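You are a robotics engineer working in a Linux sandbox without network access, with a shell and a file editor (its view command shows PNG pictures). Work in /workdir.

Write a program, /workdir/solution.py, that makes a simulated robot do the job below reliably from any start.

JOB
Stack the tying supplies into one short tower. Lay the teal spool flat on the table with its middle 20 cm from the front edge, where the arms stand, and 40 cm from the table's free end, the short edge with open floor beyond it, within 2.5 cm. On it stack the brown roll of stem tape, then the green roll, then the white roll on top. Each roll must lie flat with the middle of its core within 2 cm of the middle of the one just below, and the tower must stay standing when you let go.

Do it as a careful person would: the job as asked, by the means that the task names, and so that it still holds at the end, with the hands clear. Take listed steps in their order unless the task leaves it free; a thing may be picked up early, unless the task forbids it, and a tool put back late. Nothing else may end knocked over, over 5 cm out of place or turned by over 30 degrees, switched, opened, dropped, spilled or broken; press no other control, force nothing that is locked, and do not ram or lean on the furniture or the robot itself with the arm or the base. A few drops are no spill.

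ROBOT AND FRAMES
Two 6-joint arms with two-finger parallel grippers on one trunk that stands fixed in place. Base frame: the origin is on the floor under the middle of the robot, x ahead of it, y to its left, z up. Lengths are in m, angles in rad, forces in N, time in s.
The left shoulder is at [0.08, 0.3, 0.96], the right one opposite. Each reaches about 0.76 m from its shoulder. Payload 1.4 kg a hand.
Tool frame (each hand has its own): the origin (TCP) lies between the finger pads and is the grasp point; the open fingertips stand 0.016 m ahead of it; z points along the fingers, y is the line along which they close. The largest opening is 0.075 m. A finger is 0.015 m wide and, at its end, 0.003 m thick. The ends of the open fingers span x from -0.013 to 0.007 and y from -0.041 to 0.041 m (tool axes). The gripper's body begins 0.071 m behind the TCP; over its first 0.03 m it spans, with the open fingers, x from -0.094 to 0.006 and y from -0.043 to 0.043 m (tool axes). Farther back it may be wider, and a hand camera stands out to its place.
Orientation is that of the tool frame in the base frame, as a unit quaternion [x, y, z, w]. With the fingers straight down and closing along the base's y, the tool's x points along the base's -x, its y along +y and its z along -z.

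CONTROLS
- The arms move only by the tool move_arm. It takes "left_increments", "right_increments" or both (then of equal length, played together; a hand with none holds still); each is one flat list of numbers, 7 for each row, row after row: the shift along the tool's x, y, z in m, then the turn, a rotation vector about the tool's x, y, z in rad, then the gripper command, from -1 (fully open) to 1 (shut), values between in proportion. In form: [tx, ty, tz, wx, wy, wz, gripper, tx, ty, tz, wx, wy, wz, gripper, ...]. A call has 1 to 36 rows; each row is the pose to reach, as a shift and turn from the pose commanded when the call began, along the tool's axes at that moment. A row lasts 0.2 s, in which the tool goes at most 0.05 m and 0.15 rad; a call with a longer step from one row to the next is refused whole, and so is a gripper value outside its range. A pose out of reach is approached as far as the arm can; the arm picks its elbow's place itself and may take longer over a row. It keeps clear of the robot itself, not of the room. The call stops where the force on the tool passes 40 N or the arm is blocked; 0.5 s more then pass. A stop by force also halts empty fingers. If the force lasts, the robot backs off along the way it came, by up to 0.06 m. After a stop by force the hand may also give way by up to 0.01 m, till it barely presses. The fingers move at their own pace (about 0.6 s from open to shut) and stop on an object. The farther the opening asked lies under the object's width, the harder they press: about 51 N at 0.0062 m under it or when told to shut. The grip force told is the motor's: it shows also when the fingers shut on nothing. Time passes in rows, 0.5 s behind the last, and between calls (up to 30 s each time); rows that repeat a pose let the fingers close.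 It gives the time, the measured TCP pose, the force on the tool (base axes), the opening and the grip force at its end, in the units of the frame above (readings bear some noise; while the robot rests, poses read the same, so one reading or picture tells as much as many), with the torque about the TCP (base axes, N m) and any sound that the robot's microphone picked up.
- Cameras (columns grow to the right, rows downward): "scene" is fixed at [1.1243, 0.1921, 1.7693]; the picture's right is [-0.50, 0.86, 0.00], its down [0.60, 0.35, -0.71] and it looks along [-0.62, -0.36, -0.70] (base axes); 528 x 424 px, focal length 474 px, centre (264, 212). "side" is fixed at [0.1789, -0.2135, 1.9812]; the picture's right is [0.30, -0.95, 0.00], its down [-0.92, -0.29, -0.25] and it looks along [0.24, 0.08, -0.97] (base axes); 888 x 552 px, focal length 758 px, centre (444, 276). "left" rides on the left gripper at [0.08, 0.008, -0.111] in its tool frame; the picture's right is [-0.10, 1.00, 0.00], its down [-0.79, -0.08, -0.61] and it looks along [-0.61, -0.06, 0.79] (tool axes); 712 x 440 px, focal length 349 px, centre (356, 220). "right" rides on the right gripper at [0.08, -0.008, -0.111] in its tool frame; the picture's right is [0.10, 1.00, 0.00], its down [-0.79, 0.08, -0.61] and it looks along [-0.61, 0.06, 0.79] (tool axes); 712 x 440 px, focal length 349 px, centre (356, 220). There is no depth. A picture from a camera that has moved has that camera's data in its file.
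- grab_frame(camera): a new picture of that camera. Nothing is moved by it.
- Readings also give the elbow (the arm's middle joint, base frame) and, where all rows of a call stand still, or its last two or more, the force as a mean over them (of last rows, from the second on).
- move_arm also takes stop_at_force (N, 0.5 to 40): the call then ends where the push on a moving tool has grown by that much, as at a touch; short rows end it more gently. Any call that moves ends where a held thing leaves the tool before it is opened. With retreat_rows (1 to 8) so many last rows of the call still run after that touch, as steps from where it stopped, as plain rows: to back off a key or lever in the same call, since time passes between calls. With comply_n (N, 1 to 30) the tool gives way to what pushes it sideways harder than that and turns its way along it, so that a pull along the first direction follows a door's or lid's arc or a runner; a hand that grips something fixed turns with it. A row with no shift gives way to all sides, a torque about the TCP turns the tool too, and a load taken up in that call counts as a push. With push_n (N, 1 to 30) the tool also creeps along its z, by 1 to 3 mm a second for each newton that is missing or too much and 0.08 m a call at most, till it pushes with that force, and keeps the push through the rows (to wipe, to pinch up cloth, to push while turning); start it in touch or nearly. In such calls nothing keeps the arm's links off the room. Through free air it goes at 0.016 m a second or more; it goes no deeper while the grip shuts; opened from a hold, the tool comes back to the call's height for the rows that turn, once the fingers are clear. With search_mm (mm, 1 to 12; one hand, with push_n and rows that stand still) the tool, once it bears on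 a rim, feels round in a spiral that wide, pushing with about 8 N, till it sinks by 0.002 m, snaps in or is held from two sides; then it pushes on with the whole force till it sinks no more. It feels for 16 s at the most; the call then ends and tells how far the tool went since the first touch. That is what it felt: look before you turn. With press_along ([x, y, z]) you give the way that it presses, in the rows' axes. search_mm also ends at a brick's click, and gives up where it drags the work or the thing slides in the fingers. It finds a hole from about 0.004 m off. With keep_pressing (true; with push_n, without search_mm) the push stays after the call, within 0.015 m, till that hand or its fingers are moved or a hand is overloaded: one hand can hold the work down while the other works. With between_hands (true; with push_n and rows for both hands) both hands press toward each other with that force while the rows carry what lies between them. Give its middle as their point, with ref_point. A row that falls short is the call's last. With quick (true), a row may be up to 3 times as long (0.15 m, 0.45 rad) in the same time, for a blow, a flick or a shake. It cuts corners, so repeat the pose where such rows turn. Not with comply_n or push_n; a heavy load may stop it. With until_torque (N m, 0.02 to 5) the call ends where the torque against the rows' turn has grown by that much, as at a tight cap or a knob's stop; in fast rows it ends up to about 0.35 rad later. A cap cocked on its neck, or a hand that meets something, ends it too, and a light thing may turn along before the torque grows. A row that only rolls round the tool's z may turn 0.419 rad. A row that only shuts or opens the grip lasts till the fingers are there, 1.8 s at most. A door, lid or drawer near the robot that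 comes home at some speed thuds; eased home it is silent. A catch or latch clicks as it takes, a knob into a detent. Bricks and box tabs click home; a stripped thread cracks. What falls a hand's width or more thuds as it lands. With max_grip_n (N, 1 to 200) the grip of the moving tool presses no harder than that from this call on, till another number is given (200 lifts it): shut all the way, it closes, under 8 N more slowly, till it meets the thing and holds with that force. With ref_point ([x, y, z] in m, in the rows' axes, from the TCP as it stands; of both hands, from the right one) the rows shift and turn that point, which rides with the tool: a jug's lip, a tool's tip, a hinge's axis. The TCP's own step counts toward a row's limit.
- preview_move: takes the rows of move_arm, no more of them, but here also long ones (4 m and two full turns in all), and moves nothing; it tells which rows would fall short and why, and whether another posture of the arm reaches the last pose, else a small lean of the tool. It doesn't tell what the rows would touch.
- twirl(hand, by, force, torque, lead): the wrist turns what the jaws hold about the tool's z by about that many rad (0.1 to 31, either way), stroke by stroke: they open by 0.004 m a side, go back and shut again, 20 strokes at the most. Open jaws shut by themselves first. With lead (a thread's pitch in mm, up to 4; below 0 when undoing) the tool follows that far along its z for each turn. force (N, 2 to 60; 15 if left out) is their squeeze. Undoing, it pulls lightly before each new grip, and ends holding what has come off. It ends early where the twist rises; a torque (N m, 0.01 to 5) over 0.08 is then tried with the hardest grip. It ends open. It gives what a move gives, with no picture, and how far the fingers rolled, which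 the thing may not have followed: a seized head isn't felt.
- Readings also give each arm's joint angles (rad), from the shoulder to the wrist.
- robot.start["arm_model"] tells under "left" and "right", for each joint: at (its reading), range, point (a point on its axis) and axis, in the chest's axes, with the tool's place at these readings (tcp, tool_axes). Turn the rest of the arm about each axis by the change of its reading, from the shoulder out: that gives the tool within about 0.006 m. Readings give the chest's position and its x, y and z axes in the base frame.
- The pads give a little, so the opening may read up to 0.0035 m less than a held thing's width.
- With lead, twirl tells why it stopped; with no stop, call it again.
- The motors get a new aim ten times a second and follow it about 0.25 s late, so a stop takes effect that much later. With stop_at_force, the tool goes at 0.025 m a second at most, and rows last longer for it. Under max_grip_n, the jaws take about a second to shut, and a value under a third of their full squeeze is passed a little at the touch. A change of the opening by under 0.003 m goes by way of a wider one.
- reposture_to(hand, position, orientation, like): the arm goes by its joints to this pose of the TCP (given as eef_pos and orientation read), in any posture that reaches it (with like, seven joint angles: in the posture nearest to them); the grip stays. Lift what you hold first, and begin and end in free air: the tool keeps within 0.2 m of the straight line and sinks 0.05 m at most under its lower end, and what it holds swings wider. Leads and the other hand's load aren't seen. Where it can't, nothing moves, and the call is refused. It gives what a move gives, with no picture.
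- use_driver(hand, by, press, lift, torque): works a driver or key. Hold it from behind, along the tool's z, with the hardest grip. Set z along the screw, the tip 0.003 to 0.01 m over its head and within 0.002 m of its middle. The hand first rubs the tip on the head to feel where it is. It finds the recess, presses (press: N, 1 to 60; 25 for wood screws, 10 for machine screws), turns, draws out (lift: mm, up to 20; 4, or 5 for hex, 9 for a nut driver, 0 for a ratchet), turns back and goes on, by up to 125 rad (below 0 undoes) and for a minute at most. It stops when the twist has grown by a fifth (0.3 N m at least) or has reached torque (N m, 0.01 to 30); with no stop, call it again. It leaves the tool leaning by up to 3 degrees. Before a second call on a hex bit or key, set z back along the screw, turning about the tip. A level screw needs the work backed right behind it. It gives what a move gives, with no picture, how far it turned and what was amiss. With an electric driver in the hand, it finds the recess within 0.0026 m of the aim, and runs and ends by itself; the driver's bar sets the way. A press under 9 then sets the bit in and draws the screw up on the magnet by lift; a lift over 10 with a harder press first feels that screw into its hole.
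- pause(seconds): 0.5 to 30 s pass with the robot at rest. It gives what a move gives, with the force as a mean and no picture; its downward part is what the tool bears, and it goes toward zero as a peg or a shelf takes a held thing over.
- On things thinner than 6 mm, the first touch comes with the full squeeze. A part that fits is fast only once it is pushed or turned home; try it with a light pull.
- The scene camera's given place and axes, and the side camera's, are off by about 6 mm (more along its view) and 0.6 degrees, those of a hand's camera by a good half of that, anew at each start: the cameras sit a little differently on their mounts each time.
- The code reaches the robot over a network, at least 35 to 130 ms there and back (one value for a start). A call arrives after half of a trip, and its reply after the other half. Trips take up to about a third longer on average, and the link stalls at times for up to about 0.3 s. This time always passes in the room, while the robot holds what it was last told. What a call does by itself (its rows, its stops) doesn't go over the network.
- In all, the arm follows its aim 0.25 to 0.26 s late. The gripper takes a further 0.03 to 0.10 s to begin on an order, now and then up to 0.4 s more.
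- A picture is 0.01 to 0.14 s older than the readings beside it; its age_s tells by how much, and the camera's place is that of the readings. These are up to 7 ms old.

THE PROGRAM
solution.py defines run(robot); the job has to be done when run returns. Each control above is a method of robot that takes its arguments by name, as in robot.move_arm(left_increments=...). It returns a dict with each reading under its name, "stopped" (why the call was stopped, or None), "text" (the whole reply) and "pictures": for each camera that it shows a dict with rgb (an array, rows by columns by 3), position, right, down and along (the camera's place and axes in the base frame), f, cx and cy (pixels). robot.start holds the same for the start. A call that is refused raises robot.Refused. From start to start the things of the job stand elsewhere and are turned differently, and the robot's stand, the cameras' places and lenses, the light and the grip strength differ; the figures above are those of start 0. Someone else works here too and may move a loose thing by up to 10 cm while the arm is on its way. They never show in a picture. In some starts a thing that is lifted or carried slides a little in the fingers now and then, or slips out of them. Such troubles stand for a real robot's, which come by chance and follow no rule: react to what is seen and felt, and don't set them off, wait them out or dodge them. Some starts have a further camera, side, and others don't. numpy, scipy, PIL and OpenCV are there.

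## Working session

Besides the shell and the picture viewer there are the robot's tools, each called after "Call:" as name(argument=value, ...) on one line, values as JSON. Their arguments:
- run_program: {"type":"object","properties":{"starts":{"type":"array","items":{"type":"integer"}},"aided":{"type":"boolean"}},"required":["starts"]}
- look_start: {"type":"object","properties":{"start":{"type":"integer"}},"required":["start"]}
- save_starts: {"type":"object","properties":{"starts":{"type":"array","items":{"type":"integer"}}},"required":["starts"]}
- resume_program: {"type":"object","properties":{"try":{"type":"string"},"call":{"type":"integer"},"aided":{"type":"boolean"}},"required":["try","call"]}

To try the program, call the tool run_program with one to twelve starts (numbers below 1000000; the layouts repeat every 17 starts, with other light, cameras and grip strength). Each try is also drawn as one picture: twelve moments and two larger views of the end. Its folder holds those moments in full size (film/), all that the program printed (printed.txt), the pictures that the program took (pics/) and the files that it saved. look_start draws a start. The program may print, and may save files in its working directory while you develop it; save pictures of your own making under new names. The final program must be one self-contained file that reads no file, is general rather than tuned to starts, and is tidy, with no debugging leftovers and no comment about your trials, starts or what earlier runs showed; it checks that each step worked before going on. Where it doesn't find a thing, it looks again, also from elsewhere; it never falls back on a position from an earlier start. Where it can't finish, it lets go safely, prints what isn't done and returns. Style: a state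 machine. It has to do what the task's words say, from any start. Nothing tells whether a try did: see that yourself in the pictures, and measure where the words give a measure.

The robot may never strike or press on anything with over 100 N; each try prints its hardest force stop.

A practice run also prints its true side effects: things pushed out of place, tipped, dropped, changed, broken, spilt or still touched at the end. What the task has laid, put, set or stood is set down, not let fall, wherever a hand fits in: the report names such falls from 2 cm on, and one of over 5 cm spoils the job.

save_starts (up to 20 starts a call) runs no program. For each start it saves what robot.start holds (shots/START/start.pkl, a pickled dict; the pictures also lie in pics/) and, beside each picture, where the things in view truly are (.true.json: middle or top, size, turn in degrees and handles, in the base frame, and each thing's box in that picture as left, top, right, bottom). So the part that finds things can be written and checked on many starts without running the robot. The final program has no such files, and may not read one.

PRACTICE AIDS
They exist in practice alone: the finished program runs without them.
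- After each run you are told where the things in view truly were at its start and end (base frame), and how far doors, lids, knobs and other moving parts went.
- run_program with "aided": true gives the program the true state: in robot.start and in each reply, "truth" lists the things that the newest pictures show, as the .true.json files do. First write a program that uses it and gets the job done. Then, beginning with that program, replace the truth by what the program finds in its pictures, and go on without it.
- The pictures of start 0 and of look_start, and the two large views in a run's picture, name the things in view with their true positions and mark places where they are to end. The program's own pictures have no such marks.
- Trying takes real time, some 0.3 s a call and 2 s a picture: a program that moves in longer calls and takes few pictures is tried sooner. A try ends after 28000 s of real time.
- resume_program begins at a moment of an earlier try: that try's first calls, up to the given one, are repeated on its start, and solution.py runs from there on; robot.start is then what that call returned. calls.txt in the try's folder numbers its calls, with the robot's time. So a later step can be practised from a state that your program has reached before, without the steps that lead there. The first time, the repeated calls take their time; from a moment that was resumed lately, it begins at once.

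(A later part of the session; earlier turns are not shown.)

Call:
run_program(starts=[0,1,6,14], aided=true)

```text
start 0: the program ran to its end; ended at 698 s after 645 calls; force stops 0; side effects: none; picture: runs/013_start0/film.png
truly, at the start (base frame, m): trim spool middle [0.467, 0.115, 0.91], turned -16.0 degrees; bouquet table top [0.63, -0.1, 0.9], turned -90.0 degrees; stem tape middle [0.417, -0.154, 0.906], turned 16.0 degrees; stem tape middle [0.408, -0.019, 0.906], turned 93.0 degrees; stem tape middle [0.513, -0.162, 0.906], turned 95.0 degrees; aspidistra leaf middle [0.449, -0.395, 0.909], turned -85.0 degrees; leaf shine spray middle [0.652, -0.28, 1.012], turned 110.0 degrees; leaf shine spray trigger middle [0.662, -0.309, 1.08], turned to -0.0 degrees (shut 0.0, open 20.0)
truly, at the end (base frame, m): trim spool middle [0.563, -0.042, 0.91], turned -22.0 degrees; bouquet table top [0.63, -0.1, 0.9], turned -90.0 degrees; stem tape middle [0.561, -0.042, 0.926], turned 21.0 degrees; stem tape middle [0.567, -0.042, 0.939], turned 72.0 degrees; stem tape middle [0.573, -0.04, 0.952], turned 72.0 degrees; aspidistra leaf middle [0.449, -0.395, 0.909], turned -85.0 degrees
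truly, parts that move: leaf shine spray trigger turns from 0 (shut) to 20 (open) degrees: -0 at the start, -0 to -0 on the way, -0 at the end
Setback in SLIDE: the spool isn't where it was
Done: the tower stands on its spot.

start 1: the program ran to its end; ended at 444 s after 262 calls; force stops 0; side effects: none; picture: runs/013_start1/film.png
truly, at the start (base frame, m): trim spool middle [0.47, 0.157, 0.91], turned -90.0 degrees; bouquet table top [0.63, -0.1, 0.9], turned -90.0 degrees; stem tape middle [0.414, -0.04, 0.906], turned -144.0 degrees; stem tape middle [0.528, 0.048, 0.906], turned 95.0 degrees; stem tape middle [0.52, -0.153, 0.906], turned -90.0 degrees; aspidistra leaf middle [0.487, -0.358, 0.909], turned -85.0 degrees; leaf shine spray middle [0.69, -0.243, 1.012], turned 110.0 degrees; leaf shine spray trigger middle [0.7, -0.272, 1.08], turned to -0.0 degrees (shut 0.0, open 20.0)
truly, at the end (base frame, m): trim spool middle [0.55, -0.04, 0.91], turned -121.0 degrees; bouquet table top [0.63, -0.1, 0.9], turned -90.0 degrees; stem tape middle [0.626, -0.06, 0.917], turned 177.0 degrees; stem tape middle [0.528, 0.048, 0.906], turned 95.0 degrees; stem tape middle [0.52, -0.153, 0.906], turned -90.0 degrees; aspidistra leaf middle [0.487, -0.358, 0.909], turned -85.0 degrees
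truly, parts that move: leaf shine spray trigger turns from 0 (shut) to 20 (open) degrees: -0 at the start, -0 to -0 on the way, -0 at the end
Setback in SLIDE: the spool didn't follow the fingertips
Setback in INSPECT: the spool isn't where it was
Setback in SLIDE: the brown roll didn't follow the fingertips
Setback in PICK: the brown roll isn't where it was
Setback in PICK: the brown roll isn't where it was
Setback in PICK: the brown roll isn't where it was
Setback in PICK: the brown roll isn't where it was
Setback in SURVEY: can't find the brown roll
Setback in PICK: the brown roll isn't where it was
Setback in PICK: the brown roll isn't where it was
Setback in PICK: the brown roll isn't where it was
Setback in PICK: the brown roll isn't where it was
Setback in PICK: the brown roll isn't where it was
Setback in PICK: the brown roll isn't where it was
Setback in PICK: the brown roll isn't where it was
Not done: the brown roll isn't stacked; the green roll isn't stacked; the white roll isn't stacked.

start 6: the program ran to its end; ended at 1028 s after 856 calls; force stops 0; side effects: none; picture: runs/013_start6/film.png
truly, at the start (base frame, m): trim spool middle [0.506, 0.213, 0.91], turned -4.0 degrees; bouquet table top [0.73, 0.0, 0.9], turned -90.0 degrees; stem tape middle [0.501, -0.008, 0.906], turned -158.0 degrees; stem tape middle [0.545, 0.088, 0.906], turned 82.0 degrees; stem tape middle [0.589, -0.09, 0.906], turned -90.0 degrees; aspidistra leaf middle [0.556, -0.295, 0.909], turned -85.0 degrees; leaf shine spray middle [0.759, -0.18, 1.012], turned 110.0 degrees; leaf shine spray trigger middle [0.769, -0.209, 1.08], turned to -0.0 degrees (shut 0.0, open 20.0)
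truly, at the end (base frame, m): trim spool middle [0.661, 0.055, 0.91], turned -11.0 degrees; bouquet table top [0.73, 0.0, 0.9], turned -90.0 degrees; stem tape middle [0.663, 0.051, 0.926], turned -145.0 degrees; stem tape middle [0.669, 0.045, 0.939], turned 83.0 degrees; stem tape middle [0.526, 0.038, 0.906], turned -102.0 degrees; aspidistra leaf middle [0.556, -0.295, 0.909], turned -85.0 degrees
truly, parts that move: leaf shine spray trigger turns from 0 (shut) to 20 (open) degrees: -0 at the start, -0 to -0 on the way, -0 at the end
Setback in SLIDE: the spool didn't follow the fingertips
Not done: the white roll isn't stacked.

start 14: the program ran to its end; ended at 254 s after 216 calls; force stops 0; side effects: none; picture: runs/013_start14/film.png
truly, at the start (base frame, m): trim spool middle [0.42, 0.21, 0.91], turned -90.0 degrees; bouquet table top [0.58, -0.05, 0.9], turned -90.0 degrees; stem tape middle [0.39, -0.03, 0.906], turned -90.0 degrees; stem tape middle [0.398, 0.064, 0.906], turned -93.0 degrees; stem tape middle [0.47, -0.1, 0.906], turned -90.0 degrees; aspidistra leaf middle [0.437, -0.305, 0.909], turned -85.0 degrees
truly, at the end (base frame, m): trim spool middle [0.514, 0.003, 0.91], turned -108.0 degrees; bouquet table top [0.58, -0.05, 0.9], turned -90.0 degrees; stem tape middle [0.514, 0.003, 0.926], turned -96.0 degrees; stem tape middle [0.516, 0.006, 0.939], turned -90.0 degrees; stem tape middle [0.517, 0.008, 0.952], turned -83.0 degrees; aspidistra leaf middle [0.437, -0.305, 0.909], turned -85.0 degrees
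truly, parts that move: leaf shine spray trigger turns from 0 (shut) to 20 (open) degrees: -0 at the start, -0 to -0 on the way, -0 at the end
Setback in SLIDE: the spool didn't follow the fingertips
Setback in PICK: the left hand is held up
Setback in PICK: the fingers didn't close on the green roll
Done: the tower stands on its spot.
```

```bash
cd /workdir && cat > dev/lg.sh <<'EOF'
#!/bin/sh
# lg.sh run from to : compact log
sed -n "$2,$3p" /workdir/runs/$1/log.txt | sed -E 's/  +/ /g; s/\[ /[/g; s/ \]/]/g; s/ F \[[^]]*\]//; s/find_near_disc/near/; s/follow_disc/fol/; s/follow_covered_disc/cov/; s/ t [0-9.]+ tip/ tip/; s/ op 0\.0(00[0-9]|7[45][0-9]*)?$//' | cut -c1-${4:-210}
EOF
chmod +x dev/lg.sh; dev/lg.sh 013_start1 10 135
```

```text
 route spool [[0.468, 0.161], [0.508, 0.161], [0.548, 0.161], [0.608, 0.126], [0.633, 0.062], [0.623, 0.011], [0.574, -0.044]] [0.5537 -0.0388 0.9]
== slide ('spool', 'left') t 8.4
 l 9 tip [0.3772 0.1931 0.9988] lag [-3.1 2.4 -1.2]
 l 3 tip [0.4142 0.1796 0.9649] lag [-4. 1.9 -1.1]
 * 0 near pic 2 spool d [5.3 -6.2 -0.2] slope 1.7 q 0.93
 l 2 tip [0.4119 0.183 0.9664] lag [-0.6 0.4 0.1]
 l 5 tip [0.4583 0.1644 0.9277] lag [-5.4 2.2 -1.3]
 l 1 tip [0.4652 0.1626 0.9296] lag [-2.2 1.9 -0.3]
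 * 1 fol pic 3 d [0.2 0.2 -0.2] slope 0.1 q 0.94
 * 2 fol pic 4 d [-0.1 -0.2 0.1] slope 0.0 q 0.94
 l 6 tip [0.4746 0.1586 0.9159] lag [7.3 -2. 15.5]
 l 6 tip [0.4991 0.1563 0.9167] lag [1.2 -4.7 13.9]
 * 3 fol pic 5 d [-5.1 0.2 -0.9] slope 0.1 q 0.95
 l 6 tip [0.5298 0.1556 0.9182] lag [1.9 -5.5 14.5]
 * 4 fol pic 6 d [-6.9 0.2 -0.8] slope 0.2 q 0.92
 l 6 tip [0.5654 0.1523 0.9189] lag [2.5 -3.9 13.7]
 * 5 fol pic 7 d [-7.7 -0.2 -0.8] slope 0.2 q 0.95
 l 6 tip [0.61 0.1293 0.9199] lag [2. 4.6 14.]
 * 6 fol pic 8 d [-9. 3. -0.4] slope 0.1 q 0.90
 l 6 tip [0.6363 0.0777 0.921] lag [4.7 4.6 14.1]
 * 7 fol pic 9 None
 * 8 near pic 9 spool None
Setback in SLIDE: the spool didn't follow the fingertips
== recover ('spool', 'left') t 37.5
 l 5 tip [0.5966 0.0946 0.9951] lag [4.5 -0.2 -4.9]
 l 2 tip [0.5964 0.0954 0.9936] lag [4.4 0.6 -6.4]
== survey ('spool', 'left') t 41.3
 l 11 tip [0.2665 0.4743 1.0134] lag [-0.5 0.7 -1.6]
 things {'white': ([0.5165, -0.1474, 0.9127], 0.0), 'green': ([0.5237, 0.0524, 0.9127], 0.0), 'brown': ([0.4103, -0.0359, 0.9127], 0.0), 'spool': ([0.6096, 0.1257, 0.919], 0.0)} spot [0.5537 -0.0388 0.9]
== decide ('spool', 'left') t 44.1
 route spool [[0.608, 0.126], [0.628, 0.086], [0.633, 0.062], [0.633, 0.042], [0.623, 0.011], [0.604, -0.024], [0.574, -0.044], [0.554, -0.039]] [0.5537 -0.0388 0.9]
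== slide ('spool', 'left') t 44.1
 l 9 tip [0.5131 0.1576 1.0018] lag [-1.2 1.6 1.8]
 l 2 tip [0.5507 0.1439 0.9778] lag [-1.7 0. 1.8]
 * 9 near pic 12 spool d [-0. 0.2 0.2] slope 0.2 q 0.92
 l 2 tip [0.5516 0.1431 0.9769] lag [-1. -0.6 0.9]
 l 5 tip [0.6065 0.125 0.9327] lag [-1.2 -1.2 3.7]
 l 1 tip [0.6071 0.126 0.9318] lag [-1.5 -1.1 5.4]
 * 10 fol pic 13 d [0.2 -0.2 0.7] slope 0.1 q 0.94
 * 11 fol pic 14 d [-0. 0. -0.1] slope 0.0 q 0.95
 l 7 tip [0.6132 0.1243 0.9119] lag [4.8 -3.1 17.3]
 l 7 tip [0.636 0.078 0.9141] lag [4.4 4.9 14.1]
 * 12 fol pic 15 d [1.7 3.7 -0.1] slope 0.3 q 0.93
 l 6 tip [0.6383 0.0472 0.914] lag [4.9 5.7 13.]
 * 13 fol pic 16 d [1. 3.9 0.1] slope 0.4 q 0.97
 l 6 tip [0.6203 -0.0061 0.9149] lag [6.8 2.4 13.9]
 * 14 fol pic 17 d [1.1 4.1 0.8] slope 0.5 q 0.94
 l 5 tip [0.6 -0.0349 0.9159] lag [16.3 3.8 14.]
 * 15 fol pic 18 d [2. 4.3 1.] slope 0.7 q 0.91
 l 5 tip [0.5708 -0.0414 0.9164] lag [17.2 -2.6 13.4]
 * 16 fol pic 19 d [3.3 3.6 1.4] slope 0.7 q 0.97
 l 5 tip [0.5477 -0.043 0.9164] lag [14.5 -3.1 13.5]
 * 17 fol pic 20 d [3.3 3.6 1.6] slope 0.7 q 0.95
 l 8 tip [0.5445 -0.0391 0.9431] lag [1. 1.1 -3.3]
 l 2 tip [0.5455 -0.0385 0.9429] lag [2. 1.7 -3.5]
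== survey ('spool', 'left') t 76.7
 l 4 tip [0.5203 -0.021 0.997] lag [2.9 -2.1 -3.]
 l 13 tip [0.2673 0.4746 1.015] lag [0.3 0.9 -0.]
 things {'white': ([0.5166, -0.1474, 0.9127], 0.0), 'green': ([0.5233, 0.0531, 0.9127], 0.0), 'brown': ([0.4102, -0.0359, 0.9127], 0.0), 'spool': ([0.5543, -0.0378, 0.919], 0.0)} spot [0.5537 -0.0388 0.9]
== decide ('spool', 'left') t 81.3
 grip yaw off 0 lean 33
== pick ('brown', 'right') t 81.3
 r 12 tip [0.343 -0.0867 0.9994] lag [-3.4 -2.7 -0.6]
 r 3 tip [0.3759 -0.0641 0.9688] lag [-2.4 -4.1 -0.9]
 * 18 near pic 23 brown d [-1. 17.5 15.8] slope 4.3 q 0.95
== decide ('brown', 'right') t 87.2
 grip yaw off 0 lean 33
== pick ('brown', 'right') t 87.2
 r 1 tip [0.3793 -0.0452 0.983] lag [1.2 -1.7 0.6]
 * 19 near pic 24 brown d [-0.2 1.5 2.2] slope 4.3 q 0.95
 r 4 tip [0.3928 -0.0322 0.9417] lag [0.7 0. 5.5]
 r 1 tip [0.3929 -0.032 0.9378] lag [1.2 0.2 5.5]
 * 20 fol pic 25 d [-1.6 -0.5 1.5] slope 0.1 q 0.95
 r 4 tip [0.4035 -0.0225 0.9135] lag [-3. -2.6 2.8]
 r 1 tip [0.4072 -0.0207 0.9131] lag [-2.2 -2.8 0.4]
 r 1 tip [0.4088 -0.0192 0.9157] lag [-1. -2.1 0.9]
 * 21 fol pic 26 d [0. 1.5 -0.3] slope 0.1 q 0.87
 r 2 tip [0.4089 -0.0201 0.9159] lag [-0.9 -1.4 0.9] op 0.0647
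== stack ('brown', 'right') t 97.2
 r 2 tip [0.4072 -0.0223 0.9262] lag [-1.7 -2.2 -9.1] op 0.0647
 r 2 tip [0.4086 -0.0207 0.9338] lag [-1.4 -2.2 -7.8] op 0.0647
 r 2 tip [0.4421 -0.0301 0.9363] lag [-2.3 -0.1 0.6] op 0.0647
 * 22 fol pic 27 d [0.6 -1.3 0.5] slope 0.8 q 0.93
 r 1 tip [0.4421 -0.0299 0.9358] lag [-1.7 -1. 0.6] op 0.0647
 r 5 tip [0.5249 -0.0527 0.9373] lag [-1.9 -0.4 2.1] op 0.0647
 * 23 fol pic 28 d [-1.8 -1.1 0.4] slope 0.7 q 0.85
 * 24 near pic 28 spool d [4.9 11.5 9.9] slope 12.6 q 0.61
 r 3 tip [0.5591 -0.0354 0.9417] lag [4. 1.6 9.] op 0.0645
 r 2 tip [0.5594 -0.0355 0.9412] lag [7.1 2.7 14.9] op 0.0644
 r 2 tip [0.5593 -0.0353 0.9405] lag [10. 3.9 20.1] op 0.0644
 r 2 tip [0.5593 -0.0351 0.9404] lag [13. 5.3 25.5] op 0.0644
 r 2 tip [0.5592 -0.0349 0.9405] lag [15.8 6.8 31.] op 0.0644
 r 5 tip [0.5657 -0.0326 0.9386] lag [22.3 9.1 49.9] op 0.0645
 r 4 tip [0.5706 -0.0307 0.9368] lag [27.2 11. 67.] op 0.0645
 r 4 tip [0.5792 -0.0262 0.9354] lag [35.8 15.5 82.8] op 0.0643
 r 2 tip [0.5802 -0.0228 0.9313] lag [36.8 18.9 78.6]
 r 12 tip [0.5708 -0.0289 0.9648] lag [-0.5 -1.4 3.6]
== inspect ('brown', 'right') t 117.7
 r 4 tip [0.5013 -0.0634 0.9722] lag [0. 2.5 -4.5]
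 * 25 near pic 29 spool None
Setback in INSPECT: the spool isn't where it was
== recover ('brown', 'right') t 119.1
 r 2 tip [0.4871 -0.0692 0.9984] lag [0.5 2.1 -1.6]
== survey ('brown', 'right') t 120.9
 r 11 tip [0.2675 -0.4736 1.0139] lag [0.5 -0.1 -1.1]
 r 11 tip [0.4469 -0.091 1.0009] lag [-1.4 -3.6 0.9]
 r 2 tip [0.4797 -0.0734 0.9871] lag [-3.7 -5.1 0.4]
 * 26 near pic 32 spool d [-11.1 -9.2 1.1] slope 12.3 q 0.91
 * 27 near pic 32 brown d [36.2 4.1 -0.6] slope 0.3 q 0.92
 things {'white': ([0.5166, -0.1474, 0.9127], 0.0), 'green': ([0.5234, 0.0528, 0.9127], 0.0), 'spool': ([0.5448, -0.0346, 0.919], 0.0), 'brown': ([0.581, -0.0305, 0.9317], 0.0)} spot [0.5537 -0.0388 0.9]
== decide ('brown', 'right') t 129.3
 route brown [[0.579, -0.029], [0.609, -0.029], [0.639, -0.028], [0.654, -0.058], [0.624, -0.114], [0.614, -0.149], [0.599, -0.194]] [0.5943 -0.2086 0.9]
== slide ('brown', 'right') t 129.3
 r 3 tip [0.5403 -0.0509 1.0026] lag [-0.7 0.4 3.9]
 * 28 near pic 33 brown d [-11.5 -11.9 8.1] slope 12.4 q 0.91
== decide ('brown', 'right') t 132.1
 route brown [[0.569, -0.044], [0.609, -0.064], [0.634, -0.083], [0.624, -0.114], [0.614, -0.139], [0.614, -0.159], [0.599, -0.194]] [0.5943 -0.2086 0.9]
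== slide ('brown', 'right') t 132.1
 r 1 tip [0.5311 -0.0614 1.0008] lag [1.8 1.3 -6.]
 * 29 near pic 34 brown d [0.9 0.1 -1.9] slope 0.1 q 0.91
 r 2 tip [0.53 -0.0624 1.0035] lag [1.5 0.5 -5.3]
 r 5 tip [0.5641 -0.0469 0.9505] lag [-3.6 -3.6 0.7]
 r 1 tip [0.5678 -0.0433 0.9508] lag [-2.4 -2.4 1.4]
 * 30 fol pic 35 d [6.4 12.9 5.4] slope 0.1 q 0.86
 r 3 tip [0.5677 -0.0469 0.9511] lag [-0.6 -2.2 4.]
 r 1 tip [0.568 -0.0444 0.9506] lag [-0.3 -2.2 4.4]
```

```bash
cd /workdir && for r in 013_start0 013_start6; do echo $r; grep -E "^== (slide|pick|stack|set_aside|inspect)|Setback|near_disc|covered|things" runs/$r/log.txt | sed -E "s/  +/ /g; s/find_near_disc/near/; s/follow_covered_disc/cov/; s/, 0\.0\)//g; s/[('\"]//g; s/ spot.*//" | cut -c1-170 | sed -n '8,52p'; done
```

```text
013_start0
 things {white: [0.5211, -0.1488, 0.9127], green: [0.4172, -0.0064, 0.9127], brown: [0.4252, -0.1419, 0.9127], spool: [0.5703, -0.0298, 0.919]}
== pick brown, right) t 64.5
 * 11 near pic 17 brown d [-1.2 2.8 -2.3] slope 0.9 q 0.92
== stack brown, right) t 78.0
 * 16 near pic 21 spool d [ 0.5 -0.5 1.5] slope 0.3 q 0.97
== inspect brown, right) t 92.8
 * 17 near pic 22 spool d [ 2.2 -2.8 0.1] slope 0.2 q 0.88
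 * 18 near pic 22 brown d [-0.2 0.2 0.6] slope 0.4 q 0.89
 things {white: [0.5211, -0.1488, 0.9127], green: [0.4172, -0.0064, 0.9127], spool: [0.5703, -0.0298, 0.919], brown: [0.5693, -0.0285, 0.9317]}
 things {white: [0.5211, -0.1488, 0.9127], green: [0.4172, -0.0065, 0.9127], spool: [0.5714, -0.03, 0.919], brown: [0.5704, -0.0287, 0.9317]}
== pick green, right) t 99.3
 * 19 near pic 25 green d [-1. -2.9 -0.1] slope 1.1 q 0.93
== stack green, right) t 113.5
 * 24 near pic 29 spool d [ 2.5 0.3 -0. ] slope 0.6 q 0.97
== inspect green, right) t 125.6
 * 25 near pic 30 spool d [-0.3 0.1 0.9] slope 0.2 q 0.89
 * 26 near pic 30 green d [ 3.1 1.4 -0.8] slope 0.7 q 0.83
 * 27 cov pic 30 d [ 0.8 0.1 -0. ] slope 0.0 q 0.97
 things {white: [0.5211, -0.1488, 0.9127], spool: [0.5714, -0.03, 0.919], green: [0.5737, -0.0264, 0.9444], brown: [0.5712, -0.0285, 0.9317]}
 things {white: [0.5211, -0.1489, 0.9127], spool: [0.5714, -0.03, 0.919], green: [0.5737, -0.0264, 0.9444], brown: [0.5712, -0.0285, 0.9317]}
== pick white, right) t 131.1
 * 28 near pic 33 white d [-1.9 3.7 -0.1] slope 0.7 q 0.89
== stack white, right) t 144.4
 * 33 near pic 37 spool d [ 0.3 -0.5 0.4] slope 0.7 q 0.95
== inspect white, right) t 158.6
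 * 34 near pic 38 spool d [ 1. -3. 0.2] slope 0.2 q 0.82
 * 35 near pic 38 white d [0.9 0.8 1.2] slope 0.6 q 0.86
 * 36 cov pic 38 d [-17.1 -9.3 -0. ] slope 0.0 q 0.66
 * 37 cov pic 38 None
 things {spool: [0.5714, -0.03, 0.919], white: [0.574, -0.0267, 0.9571], green: [0.5566, -0.0357, 0.9444], brown: [0.5712, -0.0285, 0.9317]}
 things {spool: [0.5711, -0.0302, 0.919], white: [0.5737, -0.0269, 0.9571], green: [0.5563, -0.0359, 0.9444], brown: [0.5709, -0.0287, 0.9317]}
== pick white, right) t 164.3
 * 38 near pic 41 white d [-0.1 -1. -2.3] slope 0.4 q 0.84
== set_aside white, right) t 179.5
 things {spool: [0.5714, -0.0301, 0.919], white: [0.4737, 0.0373, 0.9127], green: [0.5566, -0.0358, 0.9444], brown: [0.5712, -0.0286, 0.9317]}
== pick green, right) t 199.8
 * 43 near pic 48 green d [17.1 9.2 -3.4] slope 1.2 q 0.84
== stack green, right) t 213.0
 * 48 near pic 52 spool d [-15.7 -10.2 -0.2] slope 0.6 q 0.96
== inspect green, right) t 227.0
 * 49 near pic 53 spool d [-1. -0.4 -0.9] slope 0.2 q 0.87
 * 50 near pic 53 green d [1.2 0.2 0.2] slope 0.8 q 0.84
 * 51 cov pic 53 d [-0.9 -0.7 -0. ] slope 0.0 q 0.95
 things {spool: [0.5714, -0.0301, 0.919], white: [0.4737, 0.0373, 0.9127], green: [0.5732, -0.0286, 0.9444], brown: [0.5703, -0.0293, 0.9317]}
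 things {spool: [0.5714, -0.03, 0.919], white: [0.4736, 0.0372, 0.9127], green: [0.5732, -0.0286, 0.9444], brown: [0.5703, -0.0292, 0.9317]}
013_start6
 * 8 near pic 11 spool d [ 0.2 -1.9 1.2] slope 0.0 q 0.90
 things {white: [0.5831, -0.0832, 0.9127], green: [0.5406, 0.0936, 0.9127], brown: [0.4962, -0.002, 0.9127], spool: [0.6554, 0.0608, 0.919]}
== pick brown, left) t 76.1
 * 15 near pic 20 brown d [-3.8 -5.6 -3.1] slope 1.1 q 0.95
== stack brown, left) t 96.4
 * 22 near pic 26 spool d [ 1.2 -0.5 0.7] slope 0.6 q 0.94
== inspect brown, left) t 109.1
 * 23 near pic 27 spool d [-3.9 -1.4 1.6] slope 0.8 q 0.94
 * 24 near pic 27 brown d [ 1.4 -3.5 -0.4] slope 0.5 q 0.89
 things {white: [0.5831, -0.0832, 0.9127], green: [0.5406, 0.0936, 0.9127], spool: [0.6554, 0.0608, 0.919], brown: [0.6592, 0.0563, 0.9317]}
 things {white: [0.5831, -0.0832, 0.9127], green: [0.5406, 0.0934, 0.9127], spool: [0.6554, 0.0608, 0.919], brown: [0.6592, 0.0563, 0.9317]}
== pick green, left) t 115.3
 * 25 near pic 30 green d [-3.3 -5.9 -1.3] slope 1.1 q 0.93
== stack green, left) t 136.5
 * 32 near pic 36 spool d [ 2.1 -0.9 1. ] slope 0.5 q 0.97
== inspect green, left) t 150.7
 * 33 near pic 37 spool d [-3.2 -3.3 1.2] slope 0.9 q 0.84
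 * 34 near pic 37 green d [ 1.3 -4.2 -0.3] slope 0.2 q 0.86
 * 35 cov pic 37 d [-0.8 0.3 -0. ] slope 0.0 q 0.85
 things {white: [0.5831, -0.0832, 0.9127], spool: [0.6554, 0.0608, 0.919], green: [0.6648, 0.05, 0.9444], brown: [0.6584, 0.0566, 0.9317]}
 things {white: [0.5832, -0.0832, 0.9127], spool: [0.6556, 0.0607, 0.919], green: [0.665, 0.0498, 0.9444], brown: [0.6585, 0.0565, 0.9317]}
== slide white, right) t 156.3
 * 36 near pic 40 white d [-0.6 8.3 6.4] slope 2.6 q 0.95
 things {white: [0.5137, -0.0467, 0.9127], spool: [0.6556, 0.0606, 0.919], green: [0.6649, 0.0498, 0.9444], brown: [0.6585, 0.0565, 0.9317]}
== slide white, left) t 184.2
 * 42 near pic 48 white d [-7.8 -4.7 -0.4] slope 1.4 q 0.89
 things {white: [0.5287, -0.0232, 0.9127], spool: [0.6556, 0.0606, 0.919], green: [0.6649, 0.0498, 0.9444], brown: [0.6585, 0.0564, 0.9317]}
== slide white, left) t 211.3
 * 48 near pic 56 white d [-1.5 -1.7 -0.5] slope 0.5 q 0.88
 things {white: [0.5169, 0.0019, 0.9127], spool: [0.6556, 0.0606, 0.919], green: [0.6649, 0.0498, 0.9444], brown: [0.6585, 0.0564, 0.9317]}
== slide white, left) t 237.3
 * 53 near pic 63 white d [-1.9 -2. -0.9] slope 0.2 q 0.84
 things {white: [0.5437, 0.0104, 0.9127], spool: [0.6556, 0.0607, 0.919], green: [0.665, 0.0498, 0.9444], brown: [0.6585, 0.0565, 0.9317]}
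== slide white, left) t 263.5
 * 58 near pic 70 white d [-2.3 -2.2 -0.5] slope 0.2 q 0.87
 things {white: [0.5146, 0.0065, 0.9127], spool: [0.6556, 0.0607, 0.919], green: [0.6649, 0.0498, 0.9444], brown: [0.6585, 0.0565, 0.9317]}
== slide white, left) t 289.7
 * 63 near pic 77 white d [-3.4 -3. -0.7] slope 0.2 q 0.85
 things {white: [0.5149, -0.0249, 0.9127], spool: [0.6555, 0.0606, 0.919], green: [0.6649, 0.0498, 0.9444], brown: [0.6585, 0.0564, 0.9317]}
== slide white, left) t 322.2
 * 71 near pic 87 white d [-2.6 -3.3 -0.6] slope 0.2 q 0.87
 things {white: [0.5136, 0.0048, 0.9127], spool: [0.6556, 0.0606, 0.919], green: [0.665, 0.0498, 0.9444], brown: [0.6585, 0.0564, 0.9317]}
== slide white, left) t 351.9
 * 77 near pic 95 white d [-4.1 -3.8 -1. ] slope 0.5 q 0.85
 things {white: [0.512, 0.0361, 0.9127], spool: [0.6556, 0.0607, 0.919], green: [0.6649, 0.0498, 0.9444], brown: [0.6585, 0.0565, 0.9317]}
```

```bash
cd /workdir && n=$(grep -n "held up" runs/013_start14/log.txt | head -1 | cut -d: -f1); dev/lg.sh 013_start14 $((n-14)) $((n+26)) 180; grep -c . runs/013_start14/log.txt;  n=$(grep -n "didn't follow" runs/013_start14/log.txt | head -1 | cut -d: -f1); dev/lg.sh 013_start14 $((n-16)) $n
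```

```text
 * 27 fol pic 33 d [-0.7 -0.9 0.4] slope 0.2 q 0.96
 l 4 tip [0.3875 0.0692 0.9016] lag [-7. 4.1 4.8]
 l 2 tip [0.3875 0.069 0.9016] lag [-11.2 7.4 4.7]
 l 2 tip [0.3876 0.0679 0.902] lag [-15.3 9.6 5.]
 l 1 tip [0.389 0.0672 0.9022] lag [-18. 11.5 5.3]
 l 1 tip [0.3893 0.0669 0.9023] lag [-20.9 13.2 5.6]
 * 28 fol pic 34 d [-1.1 -2.3 0.8] slope 0.1 q 0.91
 l 1 tip [0.3906 0.0683 0.9019] lag [-22.9 15.7 5.8]
 l 1 tip [0.3903 0.0676 0.9016] lag [-25.2 17.8 5.5]
 l 1 tip [0.3908 0.0673 0.9018] lag [-26.9 19.8 5.7]
 l 1 tip [0.3917 0.0666 0.9018] lag [-27.9 21.2 5.7]
 * 29 fol pic 35 d [-1. -1.5 0.5] slope 0.3 q 0.86
 l 1 tip [0.3958 0.0652 0.9017] lag [-25.4 21. 5.7]
 l 1 tip [0.4182 0.046 0.9032] lag [-1.4 2.4 7.1]
Setback in PICK: the left hand is held up
== recover ('green', 'left') t 133.4
 l 6 tip [0.3715 0.081 0.994] lag [0.6 1.4 -6.]
== survey ('green', 'left') t 135.3
 l 11 tip [0.263 0.4712 1.0114] lag [-3.8 -2.3 -3.6]
 things {'white': ([0.4671, -0.1003, 0.9127], 0.0), 'green': ([0.3952, 0.0632, 0.9127], 0.0), 'spool': ([0.5118, 0.0025, 0.919], 0.0), 'brown': ([0.5121, 0.003, 0.9317], 0.0)} spot
== decide ('green', 'left') t 138.1
 grip yaw off 0 lean 33
== pick ('green', 'left') t 138.1
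 l 11 tip [0.3145 0.1232 0.9976] lag [-3.1 5.2 -2.4]
 l 2 tip [0.3477 0.0988 0.9854] lag [-2.6 3.9 -1.3]
 * 30 near pic 38 green d [2.7 5.5 -1.3] slope 0.2 q 0.93
 l 5 tip [0.3779 0.0744 0.9287] lag [0.7 -1.5 6.9]
 l 1 tip [0.3769 0.076 0.923] lag [0.2 -1. 6.1]
 * 31 fol pic 39 d [-0.9 -1.9 -0.1] slope 0.2 q 0.93
 l 4 tip [0.3876 0.0699 0.9019] lag [-5.8 4.6 6.2]
 l 2 tip [0.387 0.0689 0.902] lag [-10.6 7.5 6.3]
 l 2 tip [0.3876 0.0693 0.902] lag [-14.5 11. 6.5]
 l 2 tip [0.3871 0.0679 0.9022] lag [-19.2 13.1 6.8]
 l 2 tip [0.3878 0.0682 0.9021] lag [-23. 16. 7.]
 * 32 fol pic 40 d [-1.3 -3. 0.7] slope 0.3 q 0.90
 l 2 tip [0.3903 0.0695 0.9014] lag [-24.9 19.1 6.7]
 l 1 tip [0.3902 0.0693 0.9016] lag [-27.3 22.5 6.6]
 l 1 tip [0.3904 0.0688 0.9019] lag [-29.5 25.5 6.8]
 l 1 tip [0.3908 0.0686 0.9022] lag [-31.3 28.3 7.2]
 * 33 fol pic 41 d [-1.1 -1.2 0.9] slope 0.2 q 0.91
 l 1 tip [0.3921 0.0688 0.9016] lag [-32.2 31.2 7.1]
266
 l 1 tip [0.4153 0.2101 0.9291] lag [-4.1 -0.4 -0.6]
 * 1 fol pic 3 d [-0.6 -3.7 0.4] slope 0.1 q 0.93
 l 1 tip [0.4156 0.2127 0.9288] lag [-4.1 0.7 -0.7]
 l 1 tip [0.4157 0.2121 0.9287] lag [-3.9 1.5 -0.9]
 * 2 fol pic 4 d [-0.3 -1.8 0.3] slope 0.0 q 0.95
 l 6 tip [0.4282 0.211 0.9163] lag [8.2 -1.4 15.3]
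 l 6 tip [0.4533 0.1837 0.9168] lag [6.7 5. 13.5]
 * 3 fol pic 5 d [-4.4 -1.3 -0.9] slope 0.2 q 0.96
 l 6 tip [0.4828 0.1517 0.9166] lag [6.3 4.7 12.8]
 * 4 fol pic 6 d [-3.9 0.5 -0.5] slope 0.2 q 0.97
 l 6 tip [0.5103 0.0979 0.9177] lag [7.2 6. 14.1]
 * 5 fol pic 7 d [-4. 1.2 0.4] slope 0.2 q 0.95
 l 6 tip [0.5161 0.064 0.9198] lag [9.8 5.4 15.1]
 * 6 fol pic 8 d [-3.2 5.2 0.5] slope 0.2 q 0.96
 l 6 tip [0.5138 0.0342 0.9219] lag [7.5 5.6 15.1]
 * 7 fol pic 9 d [-0.8 14.3 1.4] slope 0.2 q 0.90
Setback in SLIDE: the spool didn't follow the fingertips
```

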